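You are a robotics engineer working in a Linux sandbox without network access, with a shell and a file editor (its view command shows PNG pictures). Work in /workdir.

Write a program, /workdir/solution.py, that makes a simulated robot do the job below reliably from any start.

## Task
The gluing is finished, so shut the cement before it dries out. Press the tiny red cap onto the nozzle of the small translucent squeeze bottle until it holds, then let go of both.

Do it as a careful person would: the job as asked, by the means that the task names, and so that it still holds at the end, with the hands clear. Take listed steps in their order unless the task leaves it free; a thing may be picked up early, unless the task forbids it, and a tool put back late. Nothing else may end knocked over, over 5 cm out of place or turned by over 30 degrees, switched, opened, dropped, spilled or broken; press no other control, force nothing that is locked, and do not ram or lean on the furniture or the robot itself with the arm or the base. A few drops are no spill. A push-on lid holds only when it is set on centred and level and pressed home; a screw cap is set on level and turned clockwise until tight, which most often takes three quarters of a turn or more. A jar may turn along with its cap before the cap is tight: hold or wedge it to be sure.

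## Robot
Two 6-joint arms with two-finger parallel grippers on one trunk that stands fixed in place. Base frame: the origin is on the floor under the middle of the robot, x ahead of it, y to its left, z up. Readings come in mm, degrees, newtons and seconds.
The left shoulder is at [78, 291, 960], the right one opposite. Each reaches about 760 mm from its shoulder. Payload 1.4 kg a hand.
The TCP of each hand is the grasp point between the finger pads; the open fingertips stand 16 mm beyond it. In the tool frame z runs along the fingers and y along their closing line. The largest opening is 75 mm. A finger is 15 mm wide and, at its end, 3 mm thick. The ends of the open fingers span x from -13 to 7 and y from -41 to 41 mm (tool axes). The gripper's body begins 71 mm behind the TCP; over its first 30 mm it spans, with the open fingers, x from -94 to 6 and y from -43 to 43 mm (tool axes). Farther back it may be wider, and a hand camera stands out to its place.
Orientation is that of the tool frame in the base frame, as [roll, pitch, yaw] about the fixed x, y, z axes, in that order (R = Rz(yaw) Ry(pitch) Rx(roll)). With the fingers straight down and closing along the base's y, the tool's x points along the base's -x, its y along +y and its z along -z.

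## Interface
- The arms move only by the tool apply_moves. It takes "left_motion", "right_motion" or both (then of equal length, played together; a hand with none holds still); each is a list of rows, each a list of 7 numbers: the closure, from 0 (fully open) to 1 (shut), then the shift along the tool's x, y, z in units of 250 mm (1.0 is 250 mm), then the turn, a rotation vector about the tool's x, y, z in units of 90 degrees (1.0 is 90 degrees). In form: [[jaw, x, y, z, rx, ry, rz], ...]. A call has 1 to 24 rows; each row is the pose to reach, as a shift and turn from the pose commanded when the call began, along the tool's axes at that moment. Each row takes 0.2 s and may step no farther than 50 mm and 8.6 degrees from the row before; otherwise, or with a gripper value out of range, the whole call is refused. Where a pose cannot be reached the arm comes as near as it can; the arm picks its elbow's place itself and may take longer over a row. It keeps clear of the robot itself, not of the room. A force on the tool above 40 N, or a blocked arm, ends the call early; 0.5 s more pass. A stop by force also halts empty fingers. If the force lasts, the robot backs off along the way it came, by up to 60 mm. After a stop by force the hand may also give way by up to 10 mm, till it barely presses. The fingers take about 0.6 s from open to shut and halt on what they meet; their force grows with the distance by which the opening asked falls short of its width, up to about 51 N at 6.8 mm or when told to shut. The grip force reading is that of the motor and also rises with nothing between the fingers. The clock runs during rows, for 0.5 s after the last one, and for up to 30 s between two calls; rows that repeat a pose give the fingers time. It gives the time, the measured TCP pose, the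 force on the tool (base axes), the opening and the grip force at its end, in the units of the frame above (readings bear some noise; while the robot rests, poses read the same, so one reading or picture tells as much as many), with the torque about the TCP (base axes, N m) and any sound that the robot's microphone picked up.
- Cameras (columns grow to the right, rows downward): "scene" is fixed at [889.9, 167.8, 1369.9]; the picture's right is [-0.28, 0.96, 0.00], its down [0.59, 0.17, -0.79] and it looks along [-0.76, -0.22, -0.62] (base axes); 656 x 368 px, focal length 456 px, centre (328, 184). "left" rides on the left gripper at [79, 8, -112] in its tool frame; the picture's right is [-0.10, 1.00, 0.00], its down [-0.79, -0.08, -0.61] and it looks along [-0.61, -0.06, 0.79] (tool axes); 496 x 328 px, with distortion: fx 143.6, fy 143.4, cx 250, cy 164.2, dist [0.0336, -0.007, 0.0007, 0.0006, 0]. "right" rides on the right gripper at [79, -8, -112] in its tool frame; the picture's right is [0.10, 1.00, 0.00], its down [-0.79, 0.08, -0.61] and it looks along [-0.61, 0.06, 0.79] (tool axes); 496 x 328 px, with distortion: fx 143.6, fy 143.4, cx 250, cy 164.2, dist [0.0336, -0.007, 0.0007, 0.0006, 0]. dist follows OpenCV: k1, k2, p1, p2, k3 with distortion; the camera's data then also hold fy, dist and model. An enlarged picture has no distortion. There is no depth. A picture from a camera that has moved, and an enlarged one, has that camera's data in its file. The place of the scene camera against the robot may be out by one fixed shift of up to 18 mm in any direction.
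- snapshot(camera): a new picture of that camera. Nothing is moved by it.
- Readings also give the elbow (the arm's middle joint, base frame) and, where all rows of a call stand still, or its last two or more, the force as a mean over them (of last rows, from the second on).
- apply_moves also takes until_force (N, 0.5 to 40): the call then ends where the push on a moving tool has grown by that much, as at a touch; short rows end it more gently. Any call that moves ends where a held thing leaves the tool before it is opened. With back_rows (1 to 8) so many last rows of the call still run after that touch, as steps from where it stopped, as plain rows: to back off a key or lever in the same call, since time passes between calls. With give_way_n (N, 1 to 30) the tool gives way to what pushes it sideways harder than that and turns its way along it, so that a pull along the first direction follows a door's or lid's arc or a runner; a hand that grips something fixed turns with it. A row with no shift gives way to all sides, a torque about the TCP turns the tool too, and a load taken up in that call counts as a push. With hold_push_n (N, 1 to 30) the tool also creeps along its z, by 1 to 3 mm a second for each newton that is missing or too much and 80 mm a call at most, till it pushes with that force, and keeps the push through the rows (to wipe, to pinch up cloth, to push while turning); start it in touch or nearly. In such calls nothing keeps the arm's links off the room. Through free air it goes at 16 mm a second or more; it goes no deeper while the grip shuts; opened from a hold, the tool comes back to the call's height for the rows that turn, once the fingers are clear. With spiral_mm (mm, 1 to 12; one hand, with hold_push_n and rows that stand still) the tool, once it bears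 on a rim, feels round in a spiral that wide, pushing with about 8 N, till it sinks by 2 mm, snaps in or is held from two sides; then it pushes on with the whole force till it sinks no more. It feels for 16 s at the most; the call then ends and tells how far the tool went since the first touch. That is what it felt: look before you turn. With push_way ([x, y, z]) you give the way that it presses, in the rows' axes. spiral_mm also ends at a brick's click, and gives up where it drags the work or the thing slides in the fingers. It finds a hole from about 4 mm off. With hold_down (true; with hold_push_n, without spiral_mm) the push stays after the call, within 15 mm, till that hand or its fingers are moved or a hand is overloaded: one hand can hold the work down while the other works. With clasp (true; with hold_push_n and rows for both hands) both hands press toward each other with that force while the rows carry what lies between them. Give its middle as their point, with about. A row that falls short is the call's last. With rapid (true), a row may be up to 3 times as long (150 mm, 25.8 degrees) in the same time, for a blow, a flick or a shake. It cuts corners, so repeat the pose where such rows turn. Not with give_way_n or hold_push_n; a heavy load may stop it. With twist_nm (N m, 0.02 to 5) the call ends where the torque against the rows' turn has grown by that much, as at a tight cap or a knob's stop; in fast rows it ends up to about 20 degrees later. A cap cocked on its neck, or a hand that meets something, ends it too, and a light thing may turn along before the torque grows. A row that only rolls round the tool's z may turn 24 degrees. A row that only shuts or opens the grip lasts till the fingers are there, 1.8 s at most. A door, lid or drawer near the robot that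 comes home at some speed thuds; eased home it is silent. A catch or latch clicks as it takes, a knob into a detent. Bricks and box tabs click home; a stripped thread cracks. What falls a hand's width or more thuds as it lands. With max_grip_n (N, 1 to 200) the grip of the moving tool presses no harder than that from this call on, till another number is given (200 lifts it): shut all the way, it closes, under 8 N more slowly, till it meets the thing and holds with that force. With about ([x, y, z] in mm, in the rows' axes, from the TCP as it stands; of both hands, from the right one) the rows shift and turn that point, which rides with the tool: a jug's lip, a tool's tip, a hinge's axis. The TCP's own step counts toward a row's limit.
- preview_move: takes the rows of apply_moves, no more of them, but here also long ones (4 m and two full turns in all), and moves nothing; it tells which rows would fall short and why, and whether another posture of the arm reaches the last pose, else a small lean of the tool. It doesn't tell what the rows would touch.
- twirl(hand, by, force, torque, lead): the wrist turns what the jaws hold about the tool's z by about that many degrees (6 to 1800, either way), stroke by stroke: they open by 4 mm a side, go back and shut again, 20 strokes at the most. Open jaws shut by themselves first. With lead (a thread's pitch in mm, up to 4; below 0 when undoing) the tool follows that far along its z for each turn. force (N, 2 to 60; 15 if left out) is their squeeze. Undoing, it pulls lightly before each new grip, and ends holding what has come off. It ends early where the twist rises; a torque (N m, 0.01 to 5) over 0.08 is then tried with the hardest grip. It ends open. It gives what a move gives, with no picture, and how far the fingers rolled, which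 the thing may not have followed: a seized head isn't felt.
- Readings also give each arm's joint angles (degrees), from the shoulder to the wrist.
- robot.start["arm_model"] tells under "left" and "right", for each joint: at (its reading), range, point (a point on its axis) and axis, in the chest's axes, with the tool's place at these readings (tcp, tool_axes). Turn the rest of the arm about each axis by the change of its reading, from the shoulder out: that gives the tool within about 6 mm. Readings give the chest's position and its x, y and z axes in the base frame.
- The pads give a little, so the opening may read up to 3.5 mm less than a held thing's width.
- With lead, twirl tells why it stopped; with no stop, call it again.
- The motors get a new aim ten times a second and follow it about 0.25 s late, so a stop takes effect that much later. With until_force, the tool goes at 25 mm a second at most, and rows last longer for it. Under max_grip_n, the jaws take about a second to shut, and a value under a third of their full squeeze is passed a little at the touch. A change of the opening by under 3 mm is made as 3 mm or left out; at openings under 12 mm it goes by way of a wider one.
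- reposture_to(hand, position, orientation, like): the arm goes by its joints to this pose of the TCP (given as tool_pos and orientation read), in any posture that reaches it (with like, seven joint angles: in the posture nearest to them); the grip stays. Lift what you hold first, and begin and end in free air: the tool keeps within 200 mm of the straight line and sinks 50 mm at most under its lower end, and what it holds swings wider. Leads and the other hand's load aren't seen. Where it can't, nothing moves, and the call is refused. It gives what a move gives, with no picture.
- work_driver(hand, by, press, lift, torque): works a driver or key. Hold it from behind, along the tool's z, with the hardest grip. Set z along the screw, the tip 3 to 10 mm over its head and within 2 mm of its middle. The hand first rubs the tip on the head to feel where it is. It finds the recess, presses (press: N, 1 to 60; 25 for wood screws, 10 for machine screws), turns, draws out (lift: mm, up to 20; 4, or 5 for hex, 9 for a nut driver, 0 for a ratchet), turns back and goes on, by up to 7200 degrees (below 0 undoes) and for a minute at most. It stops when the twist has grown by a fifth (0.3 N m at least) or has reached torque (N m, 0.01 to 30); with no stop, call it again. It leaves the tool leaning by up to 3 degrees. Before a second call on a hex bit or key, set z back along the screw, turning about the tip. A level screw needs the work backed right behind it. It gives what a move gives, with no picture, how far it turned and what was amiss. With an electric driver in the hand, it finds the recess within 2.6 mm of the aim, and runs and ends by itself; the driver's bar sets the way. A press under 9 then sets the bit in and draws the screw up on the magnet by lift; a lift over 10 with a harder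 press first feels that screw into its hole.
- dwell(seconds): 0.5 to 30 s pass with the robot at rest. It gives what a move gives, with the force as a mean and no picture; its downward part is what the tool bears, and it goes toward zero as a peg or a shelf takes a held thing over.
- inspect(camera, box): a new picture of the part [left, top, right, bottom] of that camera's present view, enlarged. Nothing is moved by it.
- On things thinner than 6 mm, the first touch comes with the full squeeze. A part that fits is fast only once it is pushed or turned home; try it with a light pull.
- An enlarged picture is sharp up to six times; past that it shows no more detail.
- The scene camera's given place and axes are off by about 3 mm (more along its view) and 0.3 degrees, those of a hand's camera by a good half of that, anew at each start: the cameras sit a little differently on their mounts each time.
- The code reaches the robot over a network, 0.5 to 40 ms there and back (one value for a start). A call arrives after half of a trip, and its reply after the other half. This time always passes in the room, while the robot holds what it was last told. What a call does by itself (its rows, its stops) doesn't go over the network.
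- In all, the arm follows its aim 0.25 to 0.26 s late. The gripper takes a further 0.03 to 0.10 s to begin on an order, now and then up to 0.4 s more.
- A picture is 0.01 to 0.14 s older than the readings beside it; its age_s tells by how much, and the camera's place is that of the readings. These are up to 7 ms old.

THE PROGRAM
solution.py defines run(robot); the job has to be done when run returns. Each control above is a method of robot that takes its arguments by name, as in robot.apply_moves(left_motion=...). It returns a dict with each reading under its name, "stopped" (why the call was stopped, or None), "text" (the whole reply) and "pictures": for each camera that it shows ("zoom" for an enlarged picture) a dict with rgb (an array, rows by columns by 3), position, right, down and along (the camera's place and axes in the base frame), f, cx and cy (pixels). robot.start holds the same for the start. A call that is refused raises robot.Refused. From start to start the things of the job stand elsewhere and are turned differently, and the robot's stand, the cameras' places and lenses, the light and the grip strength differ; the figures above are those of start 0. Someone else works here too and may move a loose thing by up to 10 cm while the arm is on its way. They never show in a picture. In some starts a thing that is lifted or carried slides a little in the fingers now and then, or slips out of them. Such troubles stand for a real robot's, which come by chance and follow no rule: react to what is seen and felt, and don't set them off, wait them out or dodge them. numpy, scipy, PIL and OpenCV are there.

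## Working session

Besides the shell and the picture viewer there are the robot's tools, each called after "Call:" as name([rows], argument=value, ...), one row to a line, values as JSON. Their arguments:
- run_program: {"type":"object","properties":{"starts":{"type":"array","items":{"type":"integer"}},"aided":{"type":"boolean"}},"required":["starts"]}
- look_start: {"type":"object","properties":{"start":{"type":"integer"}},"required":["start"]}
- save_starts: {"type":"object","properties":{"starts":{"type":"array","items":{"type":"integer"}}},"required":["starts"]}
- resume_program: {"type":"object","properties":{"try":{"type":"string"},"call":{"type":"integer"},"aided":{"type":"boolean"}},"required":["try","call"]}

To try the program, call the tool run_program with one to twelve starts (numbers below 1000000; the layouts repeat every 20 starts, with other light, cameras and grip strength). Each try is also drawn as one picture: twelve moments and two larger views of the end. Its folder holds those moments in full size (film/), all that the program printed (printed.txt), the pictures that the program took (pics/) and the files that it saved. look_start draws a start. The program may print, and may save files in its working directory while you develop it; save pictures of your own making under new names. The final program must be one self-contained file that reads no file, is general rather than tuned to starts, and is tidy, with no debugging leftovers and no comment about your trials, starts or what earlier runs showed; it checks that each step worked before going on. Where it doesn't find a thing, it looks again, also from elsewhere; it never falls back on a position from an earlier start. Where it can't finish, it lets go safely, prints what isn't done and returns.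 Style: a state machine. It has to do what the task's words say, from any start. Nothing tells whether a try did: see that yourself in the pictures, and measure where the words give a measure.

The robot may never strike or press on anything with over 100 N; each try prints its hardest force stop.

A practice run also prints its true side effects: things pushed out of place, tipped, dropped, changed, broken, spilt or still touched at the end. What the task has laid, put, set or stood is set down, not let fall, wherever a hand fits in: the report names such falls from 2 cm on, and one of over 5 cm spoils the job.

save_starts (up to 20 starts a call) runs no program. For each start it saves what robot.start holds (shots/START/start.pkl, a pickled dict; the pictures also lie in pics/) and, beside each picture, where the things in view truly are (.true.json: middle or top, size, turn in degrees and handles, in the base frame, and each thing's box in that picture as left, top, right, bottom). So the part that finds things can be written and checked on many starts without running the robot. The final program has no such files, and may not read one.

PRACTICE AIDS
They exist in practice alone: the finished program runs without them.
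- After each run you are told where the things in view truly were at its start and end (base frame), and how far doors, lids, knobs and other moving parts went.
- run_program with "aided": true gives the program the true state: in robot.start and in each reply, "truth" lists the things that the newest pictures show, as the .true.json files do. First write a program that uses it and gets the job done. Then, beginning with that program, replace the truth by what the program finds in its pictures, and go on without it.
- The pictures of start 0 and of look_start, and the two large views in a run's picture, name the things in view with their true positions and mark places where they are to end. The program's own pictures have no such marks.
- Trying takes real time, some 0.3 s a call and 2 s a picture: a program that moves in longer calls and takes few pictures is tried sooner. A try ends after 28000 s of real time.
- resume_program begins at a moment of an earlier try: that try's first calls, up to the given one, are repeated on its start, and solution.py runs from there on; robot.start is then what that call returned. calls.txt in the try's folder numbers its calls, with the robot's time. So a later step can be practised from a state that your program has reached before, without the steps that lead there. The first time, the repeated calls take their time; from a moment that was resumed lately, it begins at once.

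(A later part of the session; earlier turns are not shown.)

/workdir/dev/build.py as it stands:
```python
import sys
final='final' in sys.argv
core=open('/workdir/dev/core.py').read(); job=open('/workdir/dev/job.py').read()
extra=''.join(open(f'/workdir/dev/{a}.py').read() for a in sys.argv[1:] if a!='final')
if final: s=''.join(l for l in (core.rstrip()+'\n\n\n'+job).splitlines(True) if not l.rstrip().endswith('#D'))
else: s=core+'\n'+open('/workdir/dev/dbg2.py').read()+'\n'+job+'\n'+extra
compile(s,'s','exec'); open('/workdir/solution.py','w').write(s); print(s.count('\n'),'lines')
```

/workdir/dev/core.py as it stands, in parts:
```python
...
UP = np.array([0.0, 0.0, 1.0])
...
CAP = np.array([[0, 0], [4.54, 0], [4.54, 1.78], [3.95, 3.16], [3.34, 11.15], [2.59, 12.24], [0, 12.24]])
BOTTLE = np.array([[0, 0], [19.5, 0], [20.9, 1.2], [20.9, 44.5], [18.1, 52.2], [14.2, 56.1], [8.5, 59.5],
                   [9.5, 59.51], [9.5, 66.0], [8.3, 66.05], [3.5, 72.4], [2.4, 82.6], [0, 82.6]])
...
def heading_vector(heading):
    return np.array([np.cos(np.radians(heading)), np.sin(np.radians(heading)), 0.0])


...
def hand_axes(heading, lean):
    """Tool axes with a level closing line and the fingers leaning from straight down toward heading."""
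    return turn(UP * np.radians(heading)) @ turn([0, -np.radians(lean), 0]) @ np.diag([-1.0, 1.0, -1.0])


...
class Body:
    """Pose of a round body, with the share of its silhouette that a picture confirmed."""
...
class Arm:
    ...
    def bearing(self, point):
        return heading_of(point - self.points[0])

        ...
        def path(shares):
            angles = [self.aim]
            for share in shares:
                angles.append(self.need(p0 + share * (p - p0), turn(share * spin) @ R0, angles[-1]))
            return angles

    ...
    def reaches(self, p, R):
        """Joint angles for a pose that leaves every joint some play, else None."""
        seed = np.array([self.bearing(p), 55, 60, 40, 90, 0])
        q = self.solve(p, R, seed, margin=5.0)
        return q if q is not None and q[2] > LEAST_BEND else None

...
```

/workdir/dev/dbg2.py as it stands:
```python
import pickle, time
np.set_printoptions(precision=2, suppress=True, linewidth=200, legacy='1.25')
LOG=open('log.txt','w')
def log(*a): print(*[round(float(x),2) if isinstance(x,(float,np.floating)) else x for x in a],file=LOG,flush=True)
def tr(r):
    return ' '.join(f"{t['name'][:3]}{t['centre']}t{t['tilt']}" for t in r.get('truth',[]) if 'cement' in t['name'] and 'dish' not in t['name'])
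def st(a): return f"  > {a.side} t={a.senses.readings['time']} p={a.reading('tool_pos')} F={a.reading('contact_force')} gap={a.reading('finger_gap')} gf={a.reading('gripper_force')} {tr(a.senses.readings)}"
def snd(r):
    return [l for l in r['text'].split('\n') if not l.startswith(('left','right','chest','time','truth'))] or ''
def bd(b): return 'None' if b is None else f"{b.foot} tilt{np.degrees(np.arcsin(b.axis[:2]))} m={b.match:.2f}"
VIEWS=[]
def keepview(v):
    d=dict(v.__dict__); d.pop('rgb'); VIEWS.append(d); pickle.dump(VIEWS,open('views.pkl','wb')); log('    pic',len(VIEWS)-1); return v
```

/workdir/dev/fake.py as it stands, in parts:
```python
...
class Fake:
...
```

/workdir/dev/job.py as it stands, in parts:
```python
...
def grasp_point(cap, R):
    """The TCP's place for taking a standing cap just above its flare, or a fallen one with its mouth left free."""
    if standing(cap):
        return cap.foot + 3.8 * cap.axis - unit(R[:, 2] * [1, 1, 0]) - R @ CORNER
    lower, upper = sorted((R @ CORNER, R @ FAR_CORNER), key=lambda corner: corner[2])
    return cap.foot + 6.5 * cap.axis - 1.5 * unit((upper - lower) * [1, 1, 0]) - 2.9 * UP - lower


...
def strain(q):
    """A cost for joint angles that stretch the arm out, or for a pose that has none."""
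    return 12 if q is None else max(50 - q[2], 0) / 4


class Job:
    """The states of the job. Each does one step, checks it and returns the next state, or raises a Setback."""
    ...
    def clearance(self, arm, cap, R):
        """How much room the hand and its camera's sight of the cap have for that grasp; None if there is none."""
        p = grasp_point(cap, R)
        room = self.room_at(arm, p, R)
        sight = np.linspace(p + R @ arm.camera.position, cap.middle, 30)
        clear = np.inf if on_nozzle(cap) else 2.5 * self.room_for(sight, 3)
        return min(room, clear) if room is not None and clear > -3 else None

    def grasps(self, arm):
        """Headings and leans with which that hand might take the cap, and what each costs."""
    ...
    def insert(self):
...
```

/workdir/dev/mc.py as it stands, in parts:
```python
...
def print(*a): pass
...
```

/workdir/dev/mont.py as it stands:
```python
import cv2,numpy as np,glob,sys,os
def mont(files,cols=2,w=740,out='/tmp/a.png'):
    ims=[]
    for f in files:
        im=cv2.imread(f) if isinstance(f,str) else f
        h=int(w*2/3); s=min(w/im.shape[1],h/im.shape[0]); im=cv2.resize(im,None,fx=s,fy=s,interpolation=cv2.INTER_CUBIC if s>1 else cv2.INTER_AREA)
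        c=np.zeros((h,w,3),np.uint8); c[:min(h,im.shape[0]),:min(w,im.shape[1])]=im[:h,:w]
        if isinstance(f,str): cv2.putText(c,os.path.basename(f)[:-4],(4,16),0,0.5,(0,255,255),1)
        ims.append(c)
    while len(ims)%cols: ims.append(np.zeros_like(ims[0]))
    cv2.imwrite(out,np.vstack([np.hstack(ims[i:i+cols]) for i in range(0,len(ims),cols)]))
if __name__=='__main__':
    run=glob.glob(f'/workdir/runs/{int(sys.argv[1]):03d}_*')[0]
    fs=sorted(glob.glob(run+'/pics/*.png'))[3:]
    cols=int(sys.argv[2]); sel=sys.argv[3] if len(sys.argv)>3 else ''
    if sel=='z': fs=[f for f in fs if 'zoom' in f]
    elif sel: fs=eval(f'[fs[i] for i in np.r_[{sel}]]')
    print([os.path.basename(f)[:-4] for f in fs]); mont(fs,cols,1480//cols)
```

View /workdir/runs/055_start1003/film.png

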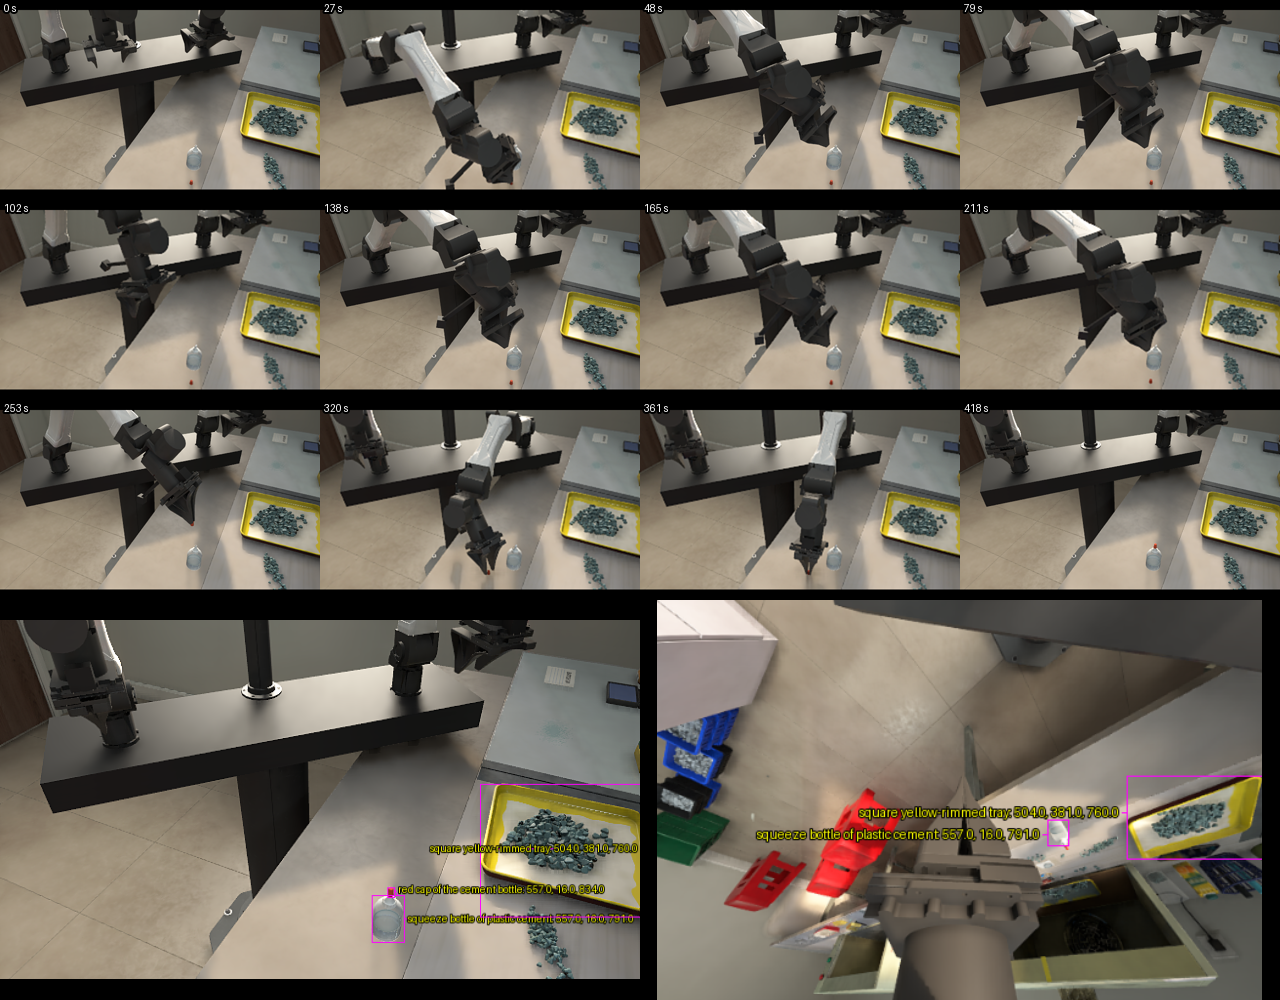

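View /workdir/runs/055_start1000/film.png

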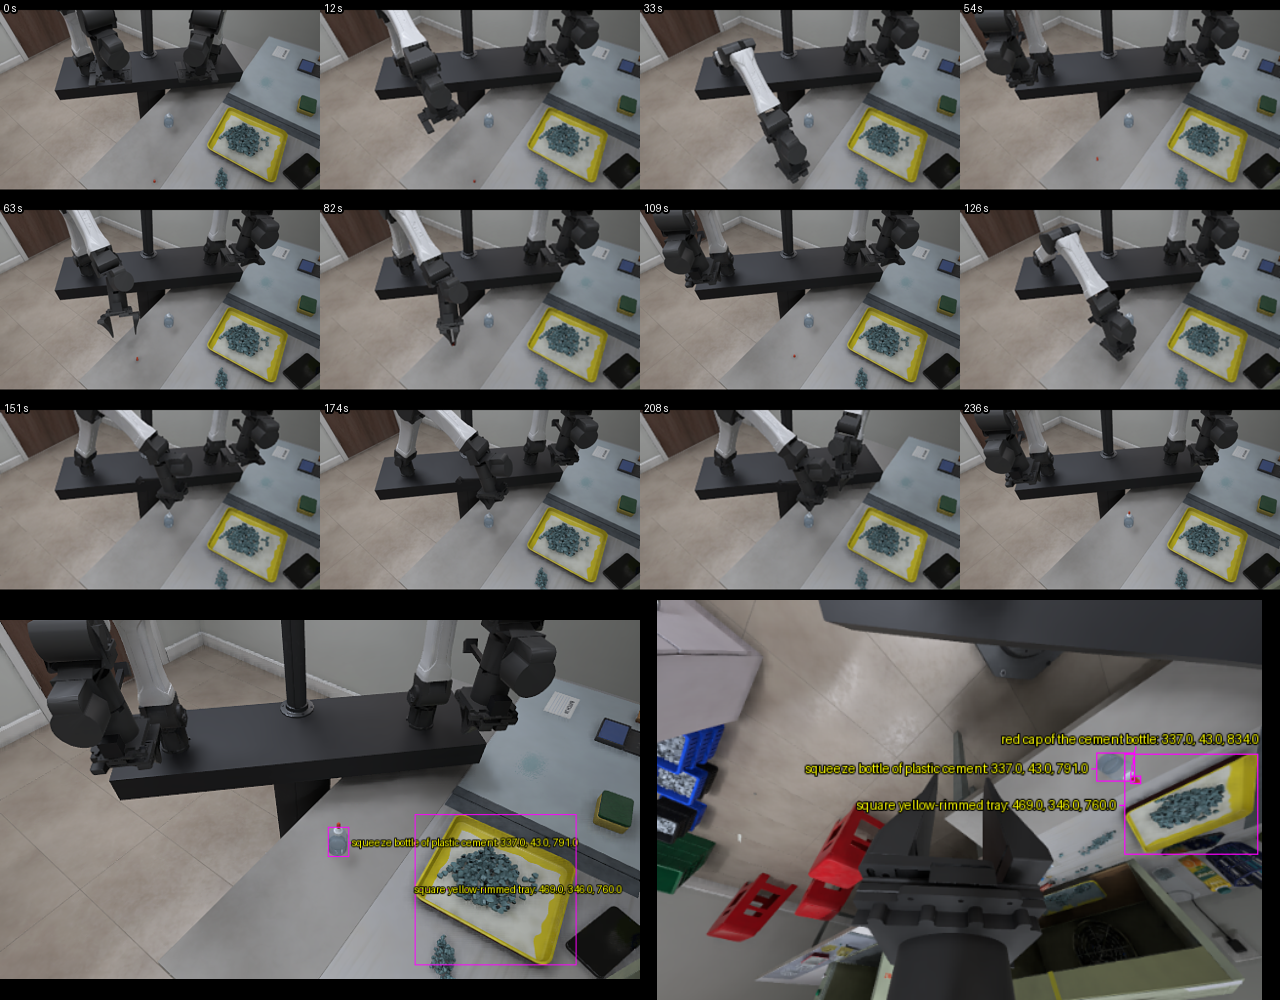

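View /workdir/runs/055_start1008/film.png

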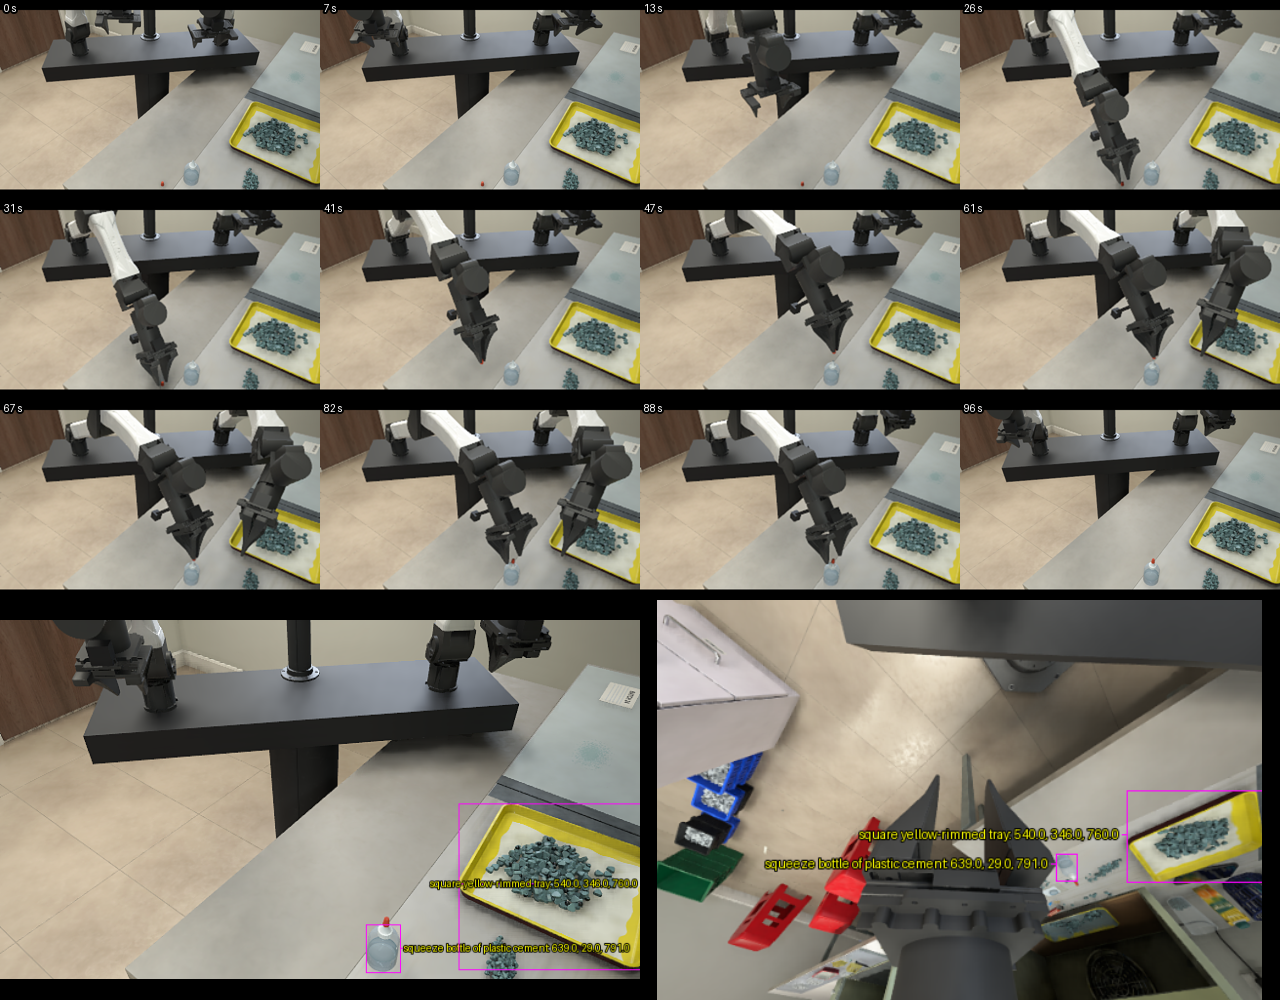

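```bash
cd /workdir; ls runs/055_start1003 | head; head -c 6000 runs/055_start1000/calls.txt; cat dev/pic.py | head -30
```

```text
calls.txt
film
film.png
pics
printed.txt
solution.py
1 3.1 s apply_moves
2 6.3 s apply_moves
3 6.3 s snapshot
4 6.4 s inspect
5 6.6 s inspect
6 7.2 s inspect
7 7.2 s inspect
8 12.1 s apply_moves
9 12.1 s inspect
10 14.5 s apply_moves
11 14.5 s inspect
12 14.6 s snapshot
13 14.6 s inspect
14 16.2 s apply_moves
15 19.1 s apply_moves
16 19.1 s inspect
17 22.3 s apply_moves
18 22.3 s inspect
19 25.3 s apply_moves
20 25.3 s inspect
21 27.9 s apply_moves
22 27.9 s inspect
23 30.4 s apply_moves
24 30.4 s inspect
25 31.8 s apply_moves
26 33.1 s apply_moves
27 33.2 s inspect
28 36.0 s apply_moves
29 40.7 s apply_moves
30 40.7 s inspect
31 40.8 s inspect
32 44.3 s apply_moves
33 45.1 s reposture_to
34 46.2 s apply_moves
35 47.3 s apply_moves
36 50.5 s apply_moves
37 53.6 s apply_moves
38 53.6 s snapshot
39 53.7 s inspect
40 54.0 s inspect
41 54.4 s inspect
42 54.4 s inspect
43 58.9 s apply_moves
44 62.5 s apply_moves
45 62.5 s inspect
46 62.5 s snapshot
47 62.6 s inspect
48 64.2 s apply_moves
49 67.3 s apply_moves
50 67.3 s inspect
51 70.3 s apply_moves
52 70.3 s inspect
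53 73.3 s apply_moves
54 73.3 s inspect
55 75.9 s apply_moves
56 75.9 s inspect
57 77.0 s apply_moves
58 78.6 s apply_moves
59 82.3 s apply_moves
60 85.7 s apply_moves
61 89.2 s apply_moves
62 92.2 s apply_moves
63 96.5 s apply_moves
64 97.2 s reposture_to
65 98.4 s apply_moves
66 101.3 s apply_moves
67 105.3 s apply_moves
68 109.2 s apply_moves
69 109.2 s snapshot
70 109.3 s inspect
71 109.5 s inspect
72 110.0 s inspect
73 110.0 s inspect
74 115.2 s apply_moves
75 118.3 s apply_moves
76 118.3 s inspect
77 118.4 s snapshot
78 118.4 s inspect
79 118.7 s inspect
80 120.2 s apply_moves
81 122.9 s apply_moves
82 123.0 s inspect
83 126.1 s apply_moves
84 126.1 s inspect
85 129.1 s apply_moves
86 129.1 s inspect
87 131.7 s apply_moves
88 131.7 s inspect
89 134.2 s apply_moves
90 134.3 s inspect
91 136.8 s apply_moves
92 136.9 s inspect
93 139.4 s apply_moves
94 139.4 s inspect
95 140.6 s apply_moves
96 142.1 s apply_moves
97 142.2 s inspect
98 145.0 s apply_moves
99 148.1 s apply_moves
100 148.1 s inspect
101 148.2 s inspect
102 151.2 s apply_moves
103 151.2 s inspect
104 155.1 s apply_moves
105 158.6 s apply_moves
106 158.7 s inspect
107 162.7 s apply_moves
108 162.8 s inspect
109 166.5 s apply_moves
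110 166.6 s inspect
111 166.8 s inspect
112 166.8 s inspect
113 168.2 s apply_moves
114 172.4 s apply_moves
115 173.7 s apply_moves
116 173.7 s snapshot
117 173.8 s inspect
118 175.3 s apply_moves
119 175.4 s inspect
120 175.4 s inspect
121 178.3 s apply_moves
122 178.4 s inspect
123 183.6 s apply_moves
124 183.7 s inspect
125 187.4 s apply_moves
126 187.4 s inspect
127 187.7 s inspect
128 187.7 s inspect
129 192.8 s apply_moves
130 194.1 s apply_moves
131 194.1 s snapshot
132 194.2 s inspect
133 195.7 s apply_moves
134 195.8 s inspect
135 195.8 s inspect
136 198.7 s apply_moves
137 198.7 s inspect
138 203.8 s apply_moves
139 203.8 s inspect
140 207.6 s apply_moves
141 207.6 s inspect
142 207.8 s inspect
143 207.8 s inspect
144 210.7 s apply_moves
145 210.7 s inspect
146 210.7 s inspect
147 214.3 s apply_moves
148 214.4 s inspect
149 214.4 s inspect
150 219.9 s apply_moves
151 221.0 s apply_moves
152 222.1 s apply_moves
153 223.7 s apply_moves
154 223.7 s inspect
155 224.3 s inspect
156 225.5 s apply_moves
157 230.0 s apply_moves
158 231.2 s apply_moves
159 235.9 s apply_moves
# pic.py COLS RUN_START:idx,idx ... (indices as in log.txt; negative from the end)
import sys,glob,cv2,numpy as np
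from mont import mont
ims=[]
for a in sys.argv[2:]:
    r,idx=a.split(':',1); n,s=r.split('_'); fs=sorted(glob.glob(f'/workdir/runs/{int(n):03d}_start{s}/pics/*.png'))[3:]
    for i in eval(f'np.r_[{idx}]'):
        im=cv2.imread(fs[i]); cv2.putText(im,f'{r}:{i%len(fs)}',(4,24),0,0.8,(0,255,255),2); ims.append(im)
c=int(sys.argv[1]); mont(ims,c,1480//c)
```

```bash
cd /workdir; python3 dev/build.py; cat dev/lg.sh
```

```text
1328 lines
#!/bin/bash
# lg.sh RUN START [from-regex] [n]
f=$(ls -d /workdir/runs/$(printf %03d $((10#$1)))_start$2)/log.txt
sed -n "/${3:-STATE}/,\$p" $f | grep -v "pic [0-9]\|viewpoint" | sed 's/\.0\([],]\)/\1/g; s/  */ /g; s/\[ /[/g; s/ \]/]/g; s/, /,/g' | head -n ${4:-200} | cut -c1-190
```

Call:
run_program(starts=[1003,1000], aided=true)

```text
start 1003: the program ran to its end; ended at 356 s after 239 calls; force stops 0; side effects: none; picture: runs/056_start1003/film.png
truly, at the start (base frame, mm): squeeze bottle of plastic cement middle [556.0, 19.0, 791.0], turned 150.0 degrees; square yellow-rimmed tray middle [504.0, 381.0, 760.0], turned -42.0 degrees; red cap of the cement bottle middle [608.0, -14.0, 756.0], turned -45.0 degrees
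truly, at the end (base frame, mm): squeeze bottle of plastic cement middle [556.0, 19.0, 791.0], turned 150.0 degrees; square yellow-rimmed tray middle [504.0, 381.0, 760.0], turned -42.0 degrees
Setback in grasp: the right arm would be too stretched to be steady.
Setback in grasp: the right arm would be too stretched to be steady.
Setback in grasp: a pose is out of the right arm's reach.
Setback in grasp: the right arm would be too stretched to be steady.
Setback in grasp: a pose is out of the right arm's reach.
Setback in grasp: a pose is out of the right arm's reach.
Setback in grasp: a pose is out of the right arm's reach.
Setback in grasp: a pose is out of the right arm's reach.
Setback in grasp: a pose is out of the right arm's reach.
Setback in grasp: a pose is out of the right arm's reach.
Setback in grasp: a pose is out of the right arm's reach.
Setback in grasp: a pose is out of the right arm's reach.
Setback in grasp: a pose is out of the right arm's reach.
Setback in grasp: a pose is out of the right arm's reach.
Not done: the cap isn't pressed onto the bottle.

start 1000: the program ran to its end; ended at 90 s after 59 calls; force stops 0; side effects: none; picture: runs/056_start1000/film.png
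truly, at the start (base frame, mm): squeeze bottle of plastic cement middle [337.0, 43.0, 791.0], turned 175.0 degrees; square yellow-rimmed tray middle [469.0, 346.0, 760.0], turned -42.0 degrees
truly, at the end (base frame, mm): squeeze bottle of plastic cement middle [338.0, 43.0, 791.0], turned 175.0 degrees; red cap of the cement bottle middle [338.0, 43.0, 834.0], turned -17.0 degrees; square yellow-rimmed tray middle [469.0, 346.0, 760.0], turned -42.0 degrees
Setback in press: the right arm stopped short.
The cap is pressed onto the bottle.
```

```bash
cd /workdir; dev/lg.sh 56 1003 STATE 110; echo ------; dev/lg.sh 56 1000 "STATE insert" 40
```

```text
STATE survey
 > left t=3.2 p=[262.9 299.6 998.6] F=[3.6 -1.1 1.9] gap=74.9 gf=0.0 squ[556,19,791]t0 red[608,-14,756]t0 
 > right t=6.1 p=[263.9 -299.2 998.4] F=[2.8 1.5 0.5] gap=74.9 gf=0.0 squ[556,19,791]t0 
 bottle scene 0.86 [538.68 24.1 750.65] tilt[0.5 -0.37] m=0.83
 bore 0.95 [-0.14 0.41]
 bottle scene 0.87 [537.54 24.82 748.77] tilt[0.13 -0.15] m=0.85
 bore 0.93 [-0.15 0.65]
 cap scene [599.14 -13.27 761.22] tilt[-0.52 0.16] m=1.00
survey [592.71 -9.21 750.] tilt[0. 0.] m=1.00 [538.07 24.51 750.] tilt[0. 0.] m=0.85
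STATE plan
plan [7.94 0. 78.64 49.]
STATE approach
 > right t=11.4 p=[443.3 -92.1 911.8] F=[-1.7 -2.3 -0.1] gap=74.9 gf=0.1 squ[556,19,791]t0 red[608,-14,756]t0 
fingers [-2.84 2.09 4.41]
 > right t=15.9 p=[557.5 -33.1 893.4] F=[-5.1 -1.3 -0.2] gap=74.9 gf=0.1 squ[556,19,791]t0 red[608,-14,756]t0 
 cap right [603. -20.66 743.42] tilt[2.83 0.55] m=1.00
 bottle scene 0.86 [538.64 24.11 750.59] tilt[0.52 -0.33] m=0.85
 bore 0.96 [-0.18 0.4]
STATE grasp
 > right t=17.7 p=[558.6 -32.7 894.] F=[-3.9 -1.6 0.] gap=22.4 gf=0.0 squ[556,19,791]t0 red[608,-14,756]t0 
 > right t=21.2 p=[600.6 -27.3 797.8] F=[-5.7 -1.2 0.] gap=22.4 gf=0.0 squ[556,19,791]t0 red[608,-14,756]t0 
 cap right [609.02 -18.29 745.36] tilt[3.11 0.77] m=1.00
 > right t=25.4 p=[608.7 -25.6 774.8] F=[1.1 -0.8 0.8] gap=22.4 gf=0.0 squ[556,19,791]t0 red[608,-14,756]t0 
 elbow 29.73 27.01
 cap right [612.85 -15.68 745.71] tilt[3.22 0.51] m=1.00
grasp [3.37 -3.74 -11.2] [-0.18 0.05 2.43]
SETBACK the right arm would be too stretched to be steady 
STATE recover
STATE release
 > right t=26.4 p=[608.9 -25.9 775.1] F=[2.8 0.6 0.4] gap=22.4 gf=0.1 squ[556,19,791]t0 red[608,-14,756]t0 
 > right t=29.6 p=[587.9 -34.4 871.8] F=[3.3 1.1 -0.8] gap=22.4 gf=0.0 squ[556,19,791]t0 red[608,-14,756]t0 
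STATE verify
STATE survey
 > right t=30.9 p=[588.9 -34.2 881.5] F=[3.9 0.7 -0.6] gap=22.4 gf=0.1 squ[556,19,791]t0 red[608,-14,756]t0 
 > right t=34.5 p=[468.7 -188.7 968.8] F=[4.8 1.7 2.] gap=22.4 gf=0.0 squ[556,19,791]t0 red[608,-14,756]t0 
 > right t=38.0 p=[263.4 -299.3 998.9] F=[3.2 -0.3 0.3] gap=22.4 gf=0.0 squ[556,19,791]t0 
 bottle scene 0.86 [538.41 24.28 750.21] tilt[0.43 -0.35] m=0.86
 bore 0.94 [-0.11 0.43]
 bottle scene 0.87 [537.63 24.79 748.92] tilt[0.14 -0.18] m=0.82
 bore 0.92 [-0.13 0.64]
 cap scene [599.13 -13.26 761.2] tilt[-0.5 0.11] m=1.00
survey [592.71 -9.21 750.] tilt[0. 0.] m=1.00 [538.09 24.49 750.] tilt[0. 0.] m=0.85
STATE plan
plan [12.95 0. 78.64 49.]
STATE approach
 > right t=43.4 p=[443.1 -92.6 912.2] F=[-1.1 -1.4 -0.2] gap=74.9 gf=0.0 squ[556,19,791]t0 red[608,-14,756]t0 
 > right t=47.7 p=[557.2 -33.6 892.4] F=[-6.8 -1.3 -1.] gap=74.9 gf=0.2 squ[556,19,791]t0 red[608,-14,756]t0 
 cap right [603.02 -20.6 743.69] tilt[2.77 0.55] m=1.00
 bottle scene 0.86 [538.69 24.07 750.69] tilt[0.53 -0.38] m=0.85
 bore 0.96 [-0.12 0.39]
STATE grasp
 > right t=49.3 p=[558.3 -33.1 893.8] F=[-5.5 -1.9 -0.5] gap=22.0 gf=0.1 squ[556,19,791]t0 red[608,-14,756]t0 
 > right t=52.9 p=[601.2 -27.1 798.6] F=[-7.1 -2.2 1.2] gap=22.0 gf=0.2 squ[556,19,791]t0 red[608,-14,756]t0 
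 cap right [609.13 -18.1 745.46] tilt[3.14 0.81] m=1.00
 > right t=57.1 p=[608.2 -25.7 776.] F=[0.8 -0.4 -0.5] gap=22.0 gf=0.1 squ[556,19,791]t0 red[608,-14,756]t0 
 elbow 29.39 29.61
 cap right [612.24 -16.33 746.07] tilt[3.06 0.29] m=1.00
grasp [2.82 -3.63 -12.03] [0.44 0.35 1.33]
SETBACK the right arm would be too stretched to be steady 
STATE recover
STATE release
 > right t=58.0 p=[608.2 -25.7 776.1] F=[0.2 0.6 0.4] gap=22.0 gf=0.1 squ[556,19,791]t0 red[608,-14,756]t0 
 > right t=61.2 p=[589.1 -34.2 870.3] F=[4.2 2. -0.9] gap=22.0 gf=0.0 squ[556,19,791]t0 red[608,-14,756]t0 
STATE verify
STATE survey
 > right t=62.6 p=[588.6 -34.9 877.9] F=[4.2 0.6 -1.4] gap=22.0 gf=0.0 squ[556,19,791]t0 red[608,-14,756]t0 
 > right t=66.1 p=[469.3 -189. 968.8] F=[3.5 0.9 1.3] gap=22.0 gf=0.2 squ[556,19,791]t0 red[608,-14,756]t0 
 > right t=69.7 p=[263.5 -299.4 998.1] F=[3.5 0.4 1.3] gap=22.0 gf=0.1 squ[556,19,791]t0 
 bottle scene 0.86 [538.43 24.24 750.27] tilt[0.49 -0.34] m=0.85
 bore 0.96 [-0.13 0.4]
 bottle scene 0.87 [537.51 24.84 748.72] tilt[0.1 -0.12] m=0.84
 bore 0.92 [-0.16 0.68]
 cap scene [599.2 -13.3 761.33] tilt[-0.47 0.1] m=1.00
survey [592.71 -9.2 750.] tilt[0. 0.] m=1.00 [538.08 24.47 750.] tilt[0. 0.] m=0.85
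STATE plan
plan [15.88 0. 68.64 38.]
STATE approach
 > right t=74.9 p=[442.1 -93.2 911.9] F=[-3.7 -2.3 0.4] gap=74.9 gf=0.0 squ[556,19,791]t0 red[608,-14,756]t0 
 > right t=78.7 p=[557.5 -29.8 893.6] F=[-5.2 -1.1 0.9] gap=74.9 gf=0.0 squ[556,19,791]t0 red[608,-14,756]t0 
 cap right [602.72 -21.71 744.85] tilt[2.47 0.51] m=1.00
 bottle scene 0.85 [538.46 24.21 750.3] tilt[0.45 -0.3] m=0.85
 bore 0.93 [-0.16 0.44]
STATE grasp
 > right t=80.5 p=[557.7 -29.8 893.6] F=[-3.1 -1. -0.3] gap=22.4 gf=0.1 squ[556,19,791]t0 red[608,-14,756]t0 
 > right t=84.4 p=[600.3 -24.8 801.1] F=[-3.7 -1.3 0.9] gap=22.4 gf=0.1 squ[556,19,791]t0 red[608,-14,756]t0 
 cap right [609. -18.29 746.07] tilt[3.09 1.08] m=1.00
SETBACK a pose is out of the right arm's reach 
STATE recover
STATE release
 > right t=85.4 p=[600.3 -24.8 801.1] F=[-4.5 -0.1 1.] gap=22.4 gf=0.0 squ[556,19,791]t0 red[608,-14,756]t0 
 > right t=87.8 p=[583.8 -33.7 869.4] F=[2.1 0.9 -0.4] gap=22.4 gf=0.1 squ[556,19,791]t0 red[608,-14,756]t0 
STATE verify
STATE survey
 > right t=89.2 p=[583.2 -34.1 873.9] F=[1.7 1.5 -1.9] gap=22.4 gf=0.1 squ[556,19,791]t0 red[608,-14,756]t0 
 > right t=92.7 p=[465.4 -195. 971.2] F=[4. 1.1 1.3] gap=22.4 gf=0.1 squ[556,19,791]t0 red[608,-14,756]t0 
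 > right t=96.2 p=[262.5 -298.3 998.4] F=[-0.3 -0.1 -0.3] gap=22.4 gf=0.1 squ[556,19,791]t0 
 bottle scene 0.86 [538.76 24.01 750.83] tilt[0.61 -0.4] m=0.86
 bore 0.94 [-0.13 0.33]
 bottle scene 0.87 [537.22 25.03 748.23] tilt[-0.02 -0.08] m=0.87
 bore 0.93 [-0.13 0.73]
 cap scene [599.26 -13.34 761.44] tilt[-0.46 0.09] m=1.00
survey [592.71 -9.2 750.] tilt[0. 0.] m=1.00 [538.08 24.46 750.] tilt[0. 0.] m=0.86
STATE plan
plan [17.96 0. 78.64 49.]
STATE approach
 > right t=101.5 p=[441.8 -93.1 912.3] F=[-2.4 -1.1 0.9] gap=74.9 gf=0.1 squ[556,19,791]t0 red[608,-14,756]t0 
 > right t=105.8 p=[556.1 -33.5 893.1] F=[-6.6 -0.9 -0.1] gap=74.9 gf=0.1 squ[556,19,791]t0 red[608,-14,756]t0 
 cap right [602.83 -20.66 743.29] tilt[2.79 0.57] m=1.00
 bottle scene 0.86 [538.67 24.07 750.65] tilt[0.54 -0.33] m=0.84
 bore 0.96 [-0.17 0.39]
------
STATE insert
 > right t=61.2 p=[334.8 48.7 856.2] F=[-1.9 -2.4 2.] gap=7.0 gf=13.9 squ[337,43,791]t0 red[337,43,835]t1 
 track 0.7 [342.8 52.06 758.96] tilt[-3.84 -1.96] m=0.82
 track 0.64 [346.67 50.5 745.12] tilt[0.22 0.04] m=0.69
hold [6.85 0.07 19.47] [-0.03 -0.01 0.04] 0.33 [338.66 50.87 836.04] tilt[-3.47 -2.32] m=0.78
 side 0.71 [348.7 48.69 822.12] tilt[0.73 -0.09] m=0.82
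 offset [-0.41 -0.41 -4.11]
insert [-0.41 -0.41 -4.11]
STATE press
 > right t=66.8 p=[336. 49.8 856.6] F=[-1.2 -1.2 3.1] gap=7.0 gf=13.8 squ[337,43,792]t0 red[338,44,835]t1 
press 7 [1.2 1.1 0.4]
 > right t=71.9 p=[335.5 49.4 855.1] F=[0.4 0.6 3.7] gap=7.0 gf=14.5 squ[338,43,791]t0 red[338,43,834]t1 ['heard: snap'] ['right hand out of reach,approached as far as the arm can: row 23 (r
still > right t=72.6 p=[335.4 49.7 855.7] F=[-0.9 -1.6 -0.2] gap=7.0 gf=14.3 squ[338,43,792]t0 red[338,44,834]t1
SETBACK the right arm stopped short 
STATE recover
STATE release
 > right t=73.8 p=[335.4 49.7 855.7] F=[0.4 -0.6 1.4] gap=40.0 gf=0.0 squ[338,43,791]t0 red[338,43,834]t0 
 > right t=74.9 p=[336.1 49.4 861.5] F=[2.1 4.2 -1.5] gap=40.0 gf=0.1 squ[338,43,791]t0 red[338,43,834]t0 
 > right t=76.2 p=[335.1 47.4 874.] F=[0.3 0.3 -2.8] gap=40.0 gf=0.0 squ[338,43,791]t0 red[338,43,834]t0 
STATE verify
 bottle left 0.77 [347.14 50.69 745.] tilt[-0.15 0.16] m=0.89
 bore -0.06 [2.3 1.05]
 cap left [345.55 51.91 823.35] tilt[0.36 -0.26] m=0.92
verify 0.26
STATE retire
 > left t=78.7 p=[303. 190.7 886.] F=[0.3 -0.5 -2.3] gap=0.0 gf=39.6 squ[338,43,791]t0 red[338,43,834]t0 
 > left t=83.2 p=[258.4 299.7 997.1] F=[-2.4 -2.1 -1.6] gap=0.0 gf=39.3 squ[338,43,791]t0 red[338,43,834]t0 
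 > right t=84.3 p=[334.6 46.8 881.7] F=[-0.3 0.4 -2.8] gap=40.0 gf=0.1 squ[338,43,791]t0 red[338,43,834]t0 
 > right t=87.3 p=[358.4 -157.8 937.4] F=[1.3 1.7 -2.1] gap=40.0 gf=0.2 squ[338,43,791]t0 red[338,43,834]t0 
 > right t=90.2 p=[263.7 -300.5 999.3] F=[2.5 1.6 1.] gap=40.0 gf=0.1 squ[338,43,791]t0 red[338,43,834]t0 
```

```bash
cd /workdir; ls dev; ls shots | tr '\n' ' '; cat dev/dbg2.py; grep -n "def plan" -A26 dev/job.py
```

```text
build.py
core.py
core2.py
core_v1.py
core_v2.py
core_v3.py
core_v5.py
core_v6.py
core_v7.py
core_v8.py
core_v9.py
dbg.py
dbg2.py
ds.py
e1.py
e10.py
e11.py
e2.py
e3.py
e4.py
e5.py
e6.py
e7.py
e8.py
e9.py
ed.py
fake.py
final_v9.py
g1.py
g2.py
g3.py
g4.py
g5.py
g6.py
g7.py
g8.py
g9.py
job.py
job_v1.py
job_v2.py
job_v3.py
job_v5.py
job_v6.py
job_v7.py
job_v8.py
job_v9.py
kin.py
last.sh
lg.sh
lib.py
m1.py
m2.py
m3.py
mc.py
mont.py
moved.py
n1.py
p1.py
p2.py
pic.py
q1.py
q2.py
q3.py
q4.py
q5.py
q6.py
q7.py
q8.py
slides.py
stat.py
sum.sh
t1.py
t2.py
t3.py
t4.py
t5.py
vis.py
x1.py
x10.py
x11.py
x12.py
x13.py
x2.py
x3.py
x4.py
x5.py
x6.py
x7.py
x8.py
x9.py
0 1 10 11 12 13 14 15 16 17 18 19 2 20 21 22 23 24 25 26 27 28 29 3 30 31 32 33 34 35 36 37 38 39 4 40 41 42 43 44 45 46 47 48 49 5 50 51 52 53 54 55 56 57 58 59 6 7 8 9 import pickle, time
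np.set_printoptions(precision=2, suppress=True, linewidth=200, legacy='1.25')
LOG=open('log.txt','w')
def log(*a): print(*[round(float(x),2) if isinstance(x,(float,np.floating)) else x for x in a],file=LOG,flush=True)
def tr(r):
    return ' '.join(f"{t['name'][:3]}{t['centre']}t{t['tilt']}" for t in r.get('truth',[]) if 'cement' in t['name'] and 'dish' not in t['name'])
def st(a): return f"  > {a.side} t={a.senses.readings['time']} p={a.reading('tool_pos')} F={a.reading('contact_force')} gap={a.reading('finger_gap')} gf={a.reading('gripper_force')} {tr(a.senses.readings)}"
def snd(r):
    return [l for l in r['text'].split('\n') if not l.startswith(('left','right','chest','time','truth'))] or ''
def bd(b): return 'None' if b is None else f"{b.foot} tilt{np.degrees(np.arcsin(b.axis[:2]))} m={b.match:.2f}"
VIEWS=[]
def keepview(v):
    d=dict(v.__dict__); d.pop('rgb'); VIEWS.append(d); pickle.dump(VIEWS,open('views.pkl','wb')); log('    pic',len(VIEWS)-1); return v
292:    def plan(self):
293-        """Chooses an arm and a grasp that clear the bottle, see the cap, and reach it and the nozzle with ease."""
294-        options = []
295-        for index, arm in enumerate(self.arms):
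296-            for heading, lean, cost in self.grasps(arm):
297-                R = hand_axes(heading, lean)
298-                room = self.clearance(arm, self.cap, R)
299-                if room is not None:
300-                    cost += 2 * index + strain(arm.reaches(grasp_point(self.cap, R) + 30 * UP, R))
301-                    cost += max(22 - room, 0) ** 2 / 30
302-                    cost += 5 * sum(tried[0] == index and abs(tried[1] - lean) < 8 for tried in self.grasps_tried)
303-                    options.append((cost, index, heading, lean))
304-        if not options or len(self.grasps_tried) > MOST_SETBACKS:
305-            print("No grasp is left that would bring the cap to the nozzle.")
306-            return self.give_up
307-        log("plan", np.array(min(options)))  #D
308-        _, index, self.heading, self.lean = min(options)
309-        self.grasps_tried.append((index, self.lean))
310-        self.worker, self.watcher = self.arms[index], self.arms[1 - index]
311-        return self.approach
312-
313-    def calibrate(self, arm):
314-        """Finds where the hand's camera truly sits, from where the open fingertips show in it."""
315-        p, R = arm.pose()
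316-        offset = spot_fingers(arm.camera.zoom(p + R @ CORNER, 75), p, R)
317-        log("fingers", offset)  #D
318-        if offset is not None:
```

Call:
save_starts(starts=[1003])

```text
shots/1003: start.pkl, pics/000_scene.true.json, pics/000_right.true.json, pics/000_left.true.json
```

```bash
cd /workdir; cat dev/fake.py | head -60; echo ----; cat dev/mc.py | head -80; grep -h "^survey\|^plan\|elbow" runs/0{34,47,52,33,30}_start*3/log.txt 2>/dev/null | head -40
```

```text
import pickle
class Fake:
    def __init__(s,n): s.start=pickle.load(open(f'shots/{n}/start.pkl','rb'))
----
import sys,time; sys.path.insert(0,'/workdir/dev')
exec(open('/workdir/dev/core.py').read()); exec(open('/workdir/dev/job.py').read())
np.set_printoptions(precision=0,suppress=True,linewidth=200)
LOGS=[]
def log(*a): LOGS.append(a)
from fake import Fake
_print=print
def print(*a): pass
rng=np.random.default_rng(int(sys.argv[1]))
caps=[(573,-49),(608,-14),(537,-14),(573,-120),(537,-85),(573,21),(643,-49),(608,-85),(643,-120),(643,21),(502,-49)]
for n in range(int(sys.argv[2])):
    c=np.array([*caps[rng.integers(len(caps))],750.]); tray=c+[-104,395,0]
    while 1:
        b=np.array([rng.uniform(290,670),rng.uniform(-150,170),750.]) if rng.random()<.6 else c+heading_vector(rng.uniform(0,360))*rng.uniform(50,110)
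        d=b-tray
        if np.linalg.norm(b-c)>50 and -480<d[0]+d[1]<-60 and np.linalg.norm(d)>200 and b[0]<675: break
    j=Job(Fake(2)); j.cap=Body(CAP,c); j.bottle=Body(BOTTLE,b); j.first_place=c
    j.tray=np.array([[tray[:2]+heading_vector(a+3)[:2]*165] for a in (0,90,180,270)],np.float32)
    LOGS.clear(); nxt=j.plan()
    if nxt!=j.approach: _print('NOPLAN',c[:2],b[:2]); continue
    cost=LOGS[-1][1][0]; a=j.worker; R=hand_axes(j.heading,j.lean); p=grasp_point(j.cap,R); j.held=j.cap.moved(-R.T@p,R.T)
    for w in j.arms: w.aim=w.need(w.points[0]+[200,0,80],hand_axes(0,0),w.home)
    try:
        p,R=j.capping_pose(j.bottle,26,12); a.aim=a.reaches(p,R); q=a.reaches(*j.capping_pose(j.bottle,13,3))
        top=p+(TRAVEL_Z+10-p[2])*(UP-0.5*heading_vector(a.bearing(p))); a.need(top,R)
    except Setback as e: _print('NOPOSE',c[:2],b[:2],e); continue
    nv=len(list(itertools.islice(j.viewpoints(),3)))
    V=next((l for l in LOGS if l[0]=="VIEW"),(0,999))
    if nv<3 or q[2]<42 or cost>22 or V[1]>215: _print(V[1:6],'c',c[:2],'b',b[:2],a.side,'lean',j.lean,'cost %.0f'%cost,'views',nv,'elbow %.0f'%q[2])
survey [ 567.18 -120.75  750.  ] tilt[0. 0.] m=1.00 [ 506.51 -102.88  750.  ] tilt[0. 0.] m=0.91
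plan [  6.     0.     9.47  22.   -10.    13.23  59.52  75.23]
survey [ 565.27 -126.48  750.  ] tilt[0. 0.] m=1.00 [ 504.08 -109.72  750.  ] tilt[0. 0.] m=0.93
plan [  5.65   0.     8.95  22.   -10.    13.85  61.45  77.16]
survey [614.27 -15.41 750.  ] tilt[0. 0.] m=1.00 [560.29  16.79 750.  ] tilt[0. 0.] m=0.92
plan [10.31  0.   77.19 52.  ]
   elbow 41.26 40.79
   elbow 41.98 41.9
   elbow 40.47 40.23
   elbow 39.55 39.99
   elbow 81.54 81.87
   elbow 85.5 85.5
survey [ 571.2  -125.63  750.  ] tilt[0. 0.] m=1.00 [ 510.11 -109.28  750.  ] tilt[0. 0.] m=0.87
plan [ 6.38  0.    8.83 22.  ]
   elbow 60.73 60.76
   elbow 62.16 62.28
   elbow 61.67 61.67
   elbow 80.62 80.77
   elbow 77.54 77.63
   elbow 77.62 78.06
survey [613.06  -6.35 750.  ] tilt[0. 0.] m=1.00 [559.2   25.92 750.  ] tilt[0. 0.] m=0.83
plan [10.86  0.   77.97 52.  ]
   elbow 39.63 39.67
   elbow 39.78 39.25
   elbow 37.63 36.92
   elbow 88.23 88.51
   elbow 87.73 87.78
survey [606.92 -26.46 750.  ] tilt[0. 0.] m=1.00 [552.34   5.1  750.  ] tilt[0. 0.] m=0.92
plan [ 9.11  0.   76.56 52.   50.   15.19 52.59 89.74]
survey [590.   -16.07 750.  ] tilt[0. 0.] m=1.00 [535.95  16.15 750.  ] tilt[0. 0.] m=0.87
plan [ 8.67  0.   78.19 52.   50.   16.23 58.7  92.38]
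```

```bash
cd /workdir; cat > dev/r1.py <<'E'
import sys,time; sys.path.insert(0,'/workdir/dev')
exec(open('/workdir/dev/core.py').read()); exec(open('/workdir/dev/job.py').read())
np.set_printoptions(precision=0,suppress=True,linewidth=200)
def log(*a): pass
from fake import Fake
for n in (1003,3,23):
    j=Job(Fake(n)); print(n,j.arms[0].points[0],j.arms[0].points[1])
j=Job(Fake(1003))
for c,b in (([592.7,-9.2,750],[538,24.5,750]),([612.5,-16,746],[558,18,750])):
    j.cap=Body(CAP,c); j.bottle=Body(BOTTLE,b)
    o=[]
    for index,arm in enumerate(j.arms):
        for heading,lean,cost in j.grasps(arm):
            R=hand_axes(heading,lean); room=j.clearance(arm,j.cap,R)
            if room is not None:
                p=grasp_point(j.cap,R)
                c2=cost+2*index+strain(arm.reaches(p+30*UP,R))+max(22-room,0)**2/30
                e=[arm.reaches(p+d*heading_vector(arm.bearing(p)),R) for d in (0,10,20,30)]
                o.append((c2,index,heading-arm.bearing(j.cap.foot),lean,room,[None if q is None else round(q[2]) for q in e],arm.reaches(p+30*UP,R)[2]))
    print(c)
    for x in sorted(o,key=lambda x:x[0])[:16]: print('%.1f arm%d swing %.0f lean %d room %.0f'%x[:5],x[5],'%.0f'%x[6])
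E
python3 dev/r1.py
```

```text
1003 [  60. -300.  919.] [  78. -291.  960.]
3 [  60. -300.  919.] [  78. -291.  960.]
23 [  60. -300.  919.] [  75. -287.  960.]
[592.7, -9.2, 750]
7.9 arm0 swing 50 lean 49 room 17 [52, 45, 35, None] 51
8.1 arm0 swing 50 lean 52 room 18 [56, 50, 42, 31] 55
9.2 arm0 swing 50 lean 46 room 15 [47, 38, None, None] 45
9.6 arm0 swing 40 lean 52 room 13 [69, 64, 58, 52] 68
10.3 arm0 swing 40 lean 49 room 11 [65, 59, 53, 46] 64
11.1 arm0 swing 40 lean 46 room 9 [60, 54, 47, 39] 59
12.3 arm0 swing 40 lean 42 room 7 [53, 46, 36, None] 51
12.4 arm0 swing 50 lean 42 room 12 [38, None, None, None] 35
13.5 arm0 swing 60 lean 52 room 23 [32, None, None, None] 29
14.6 arm0 swing 30 lean 52 room 6 [77, 73, 68, 63] 77
15.6 arm0 swing 30 lean 49 room 4 [73, 68, 63, 58] 72
15.8 arm0 swing 40 lean 38 room 5 [44, 34, None, None] 41
16.5 arm0 swing 30 lean 46 room 3 [68, 63, 58, 52] 68
17.5 arm0 swing 30 lean 42 room 2 [62, 56, 49, 41] 60
18.2 arm0 swing 30 lean 38 room 1 [53, 46, 37, None] 51
22.6 arm0 swing 30 lean 34 room -0 [42, 31, None, None] 39
[612.5, -16, 746]
9.3 arm0 swing 50 lean 52 room 18 [47, 38, None, None] 46
10.6 arm0 swing 40 lean 52 room 11 [62, 56, 49, 41] 61
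10.9 arm0 swing 50 lean 49 room 16 [41, 29, None, None] 40
11.6 arm0 swing 40 lean 49 room 9 [57, 51, 43, 32] 56
12.8 arm0 swing 40 lean 46 room 7 [51, 44, 34, None] 50
13.6 arm0 swing 50 lean 46 room 13 [33, None, None, None] 31
16.5 arm0 swing 30 lean 52 room 4 [71, 66, 60, 55] 70
16.9 arm0 swing 40 lean 42 room 5 [42, 31, None, None] 40
17.9 arm0 swing 30 lean 49 room 3 [66, 61, 55, 48] 66
19.1 arm0 swing 30 lean 46 room 1 [61, 55, 49, 40] 60
20.7 arm0 swing 30 lean 42 room -0 [53, 46, 37, None] 52
24.3 arm0 swing 30 lean 38 room -2 [42, 31, None, None] 40
25.7 arm0 swing 20 lean 52 room -3 [76, 72, 67, 62] 76
```

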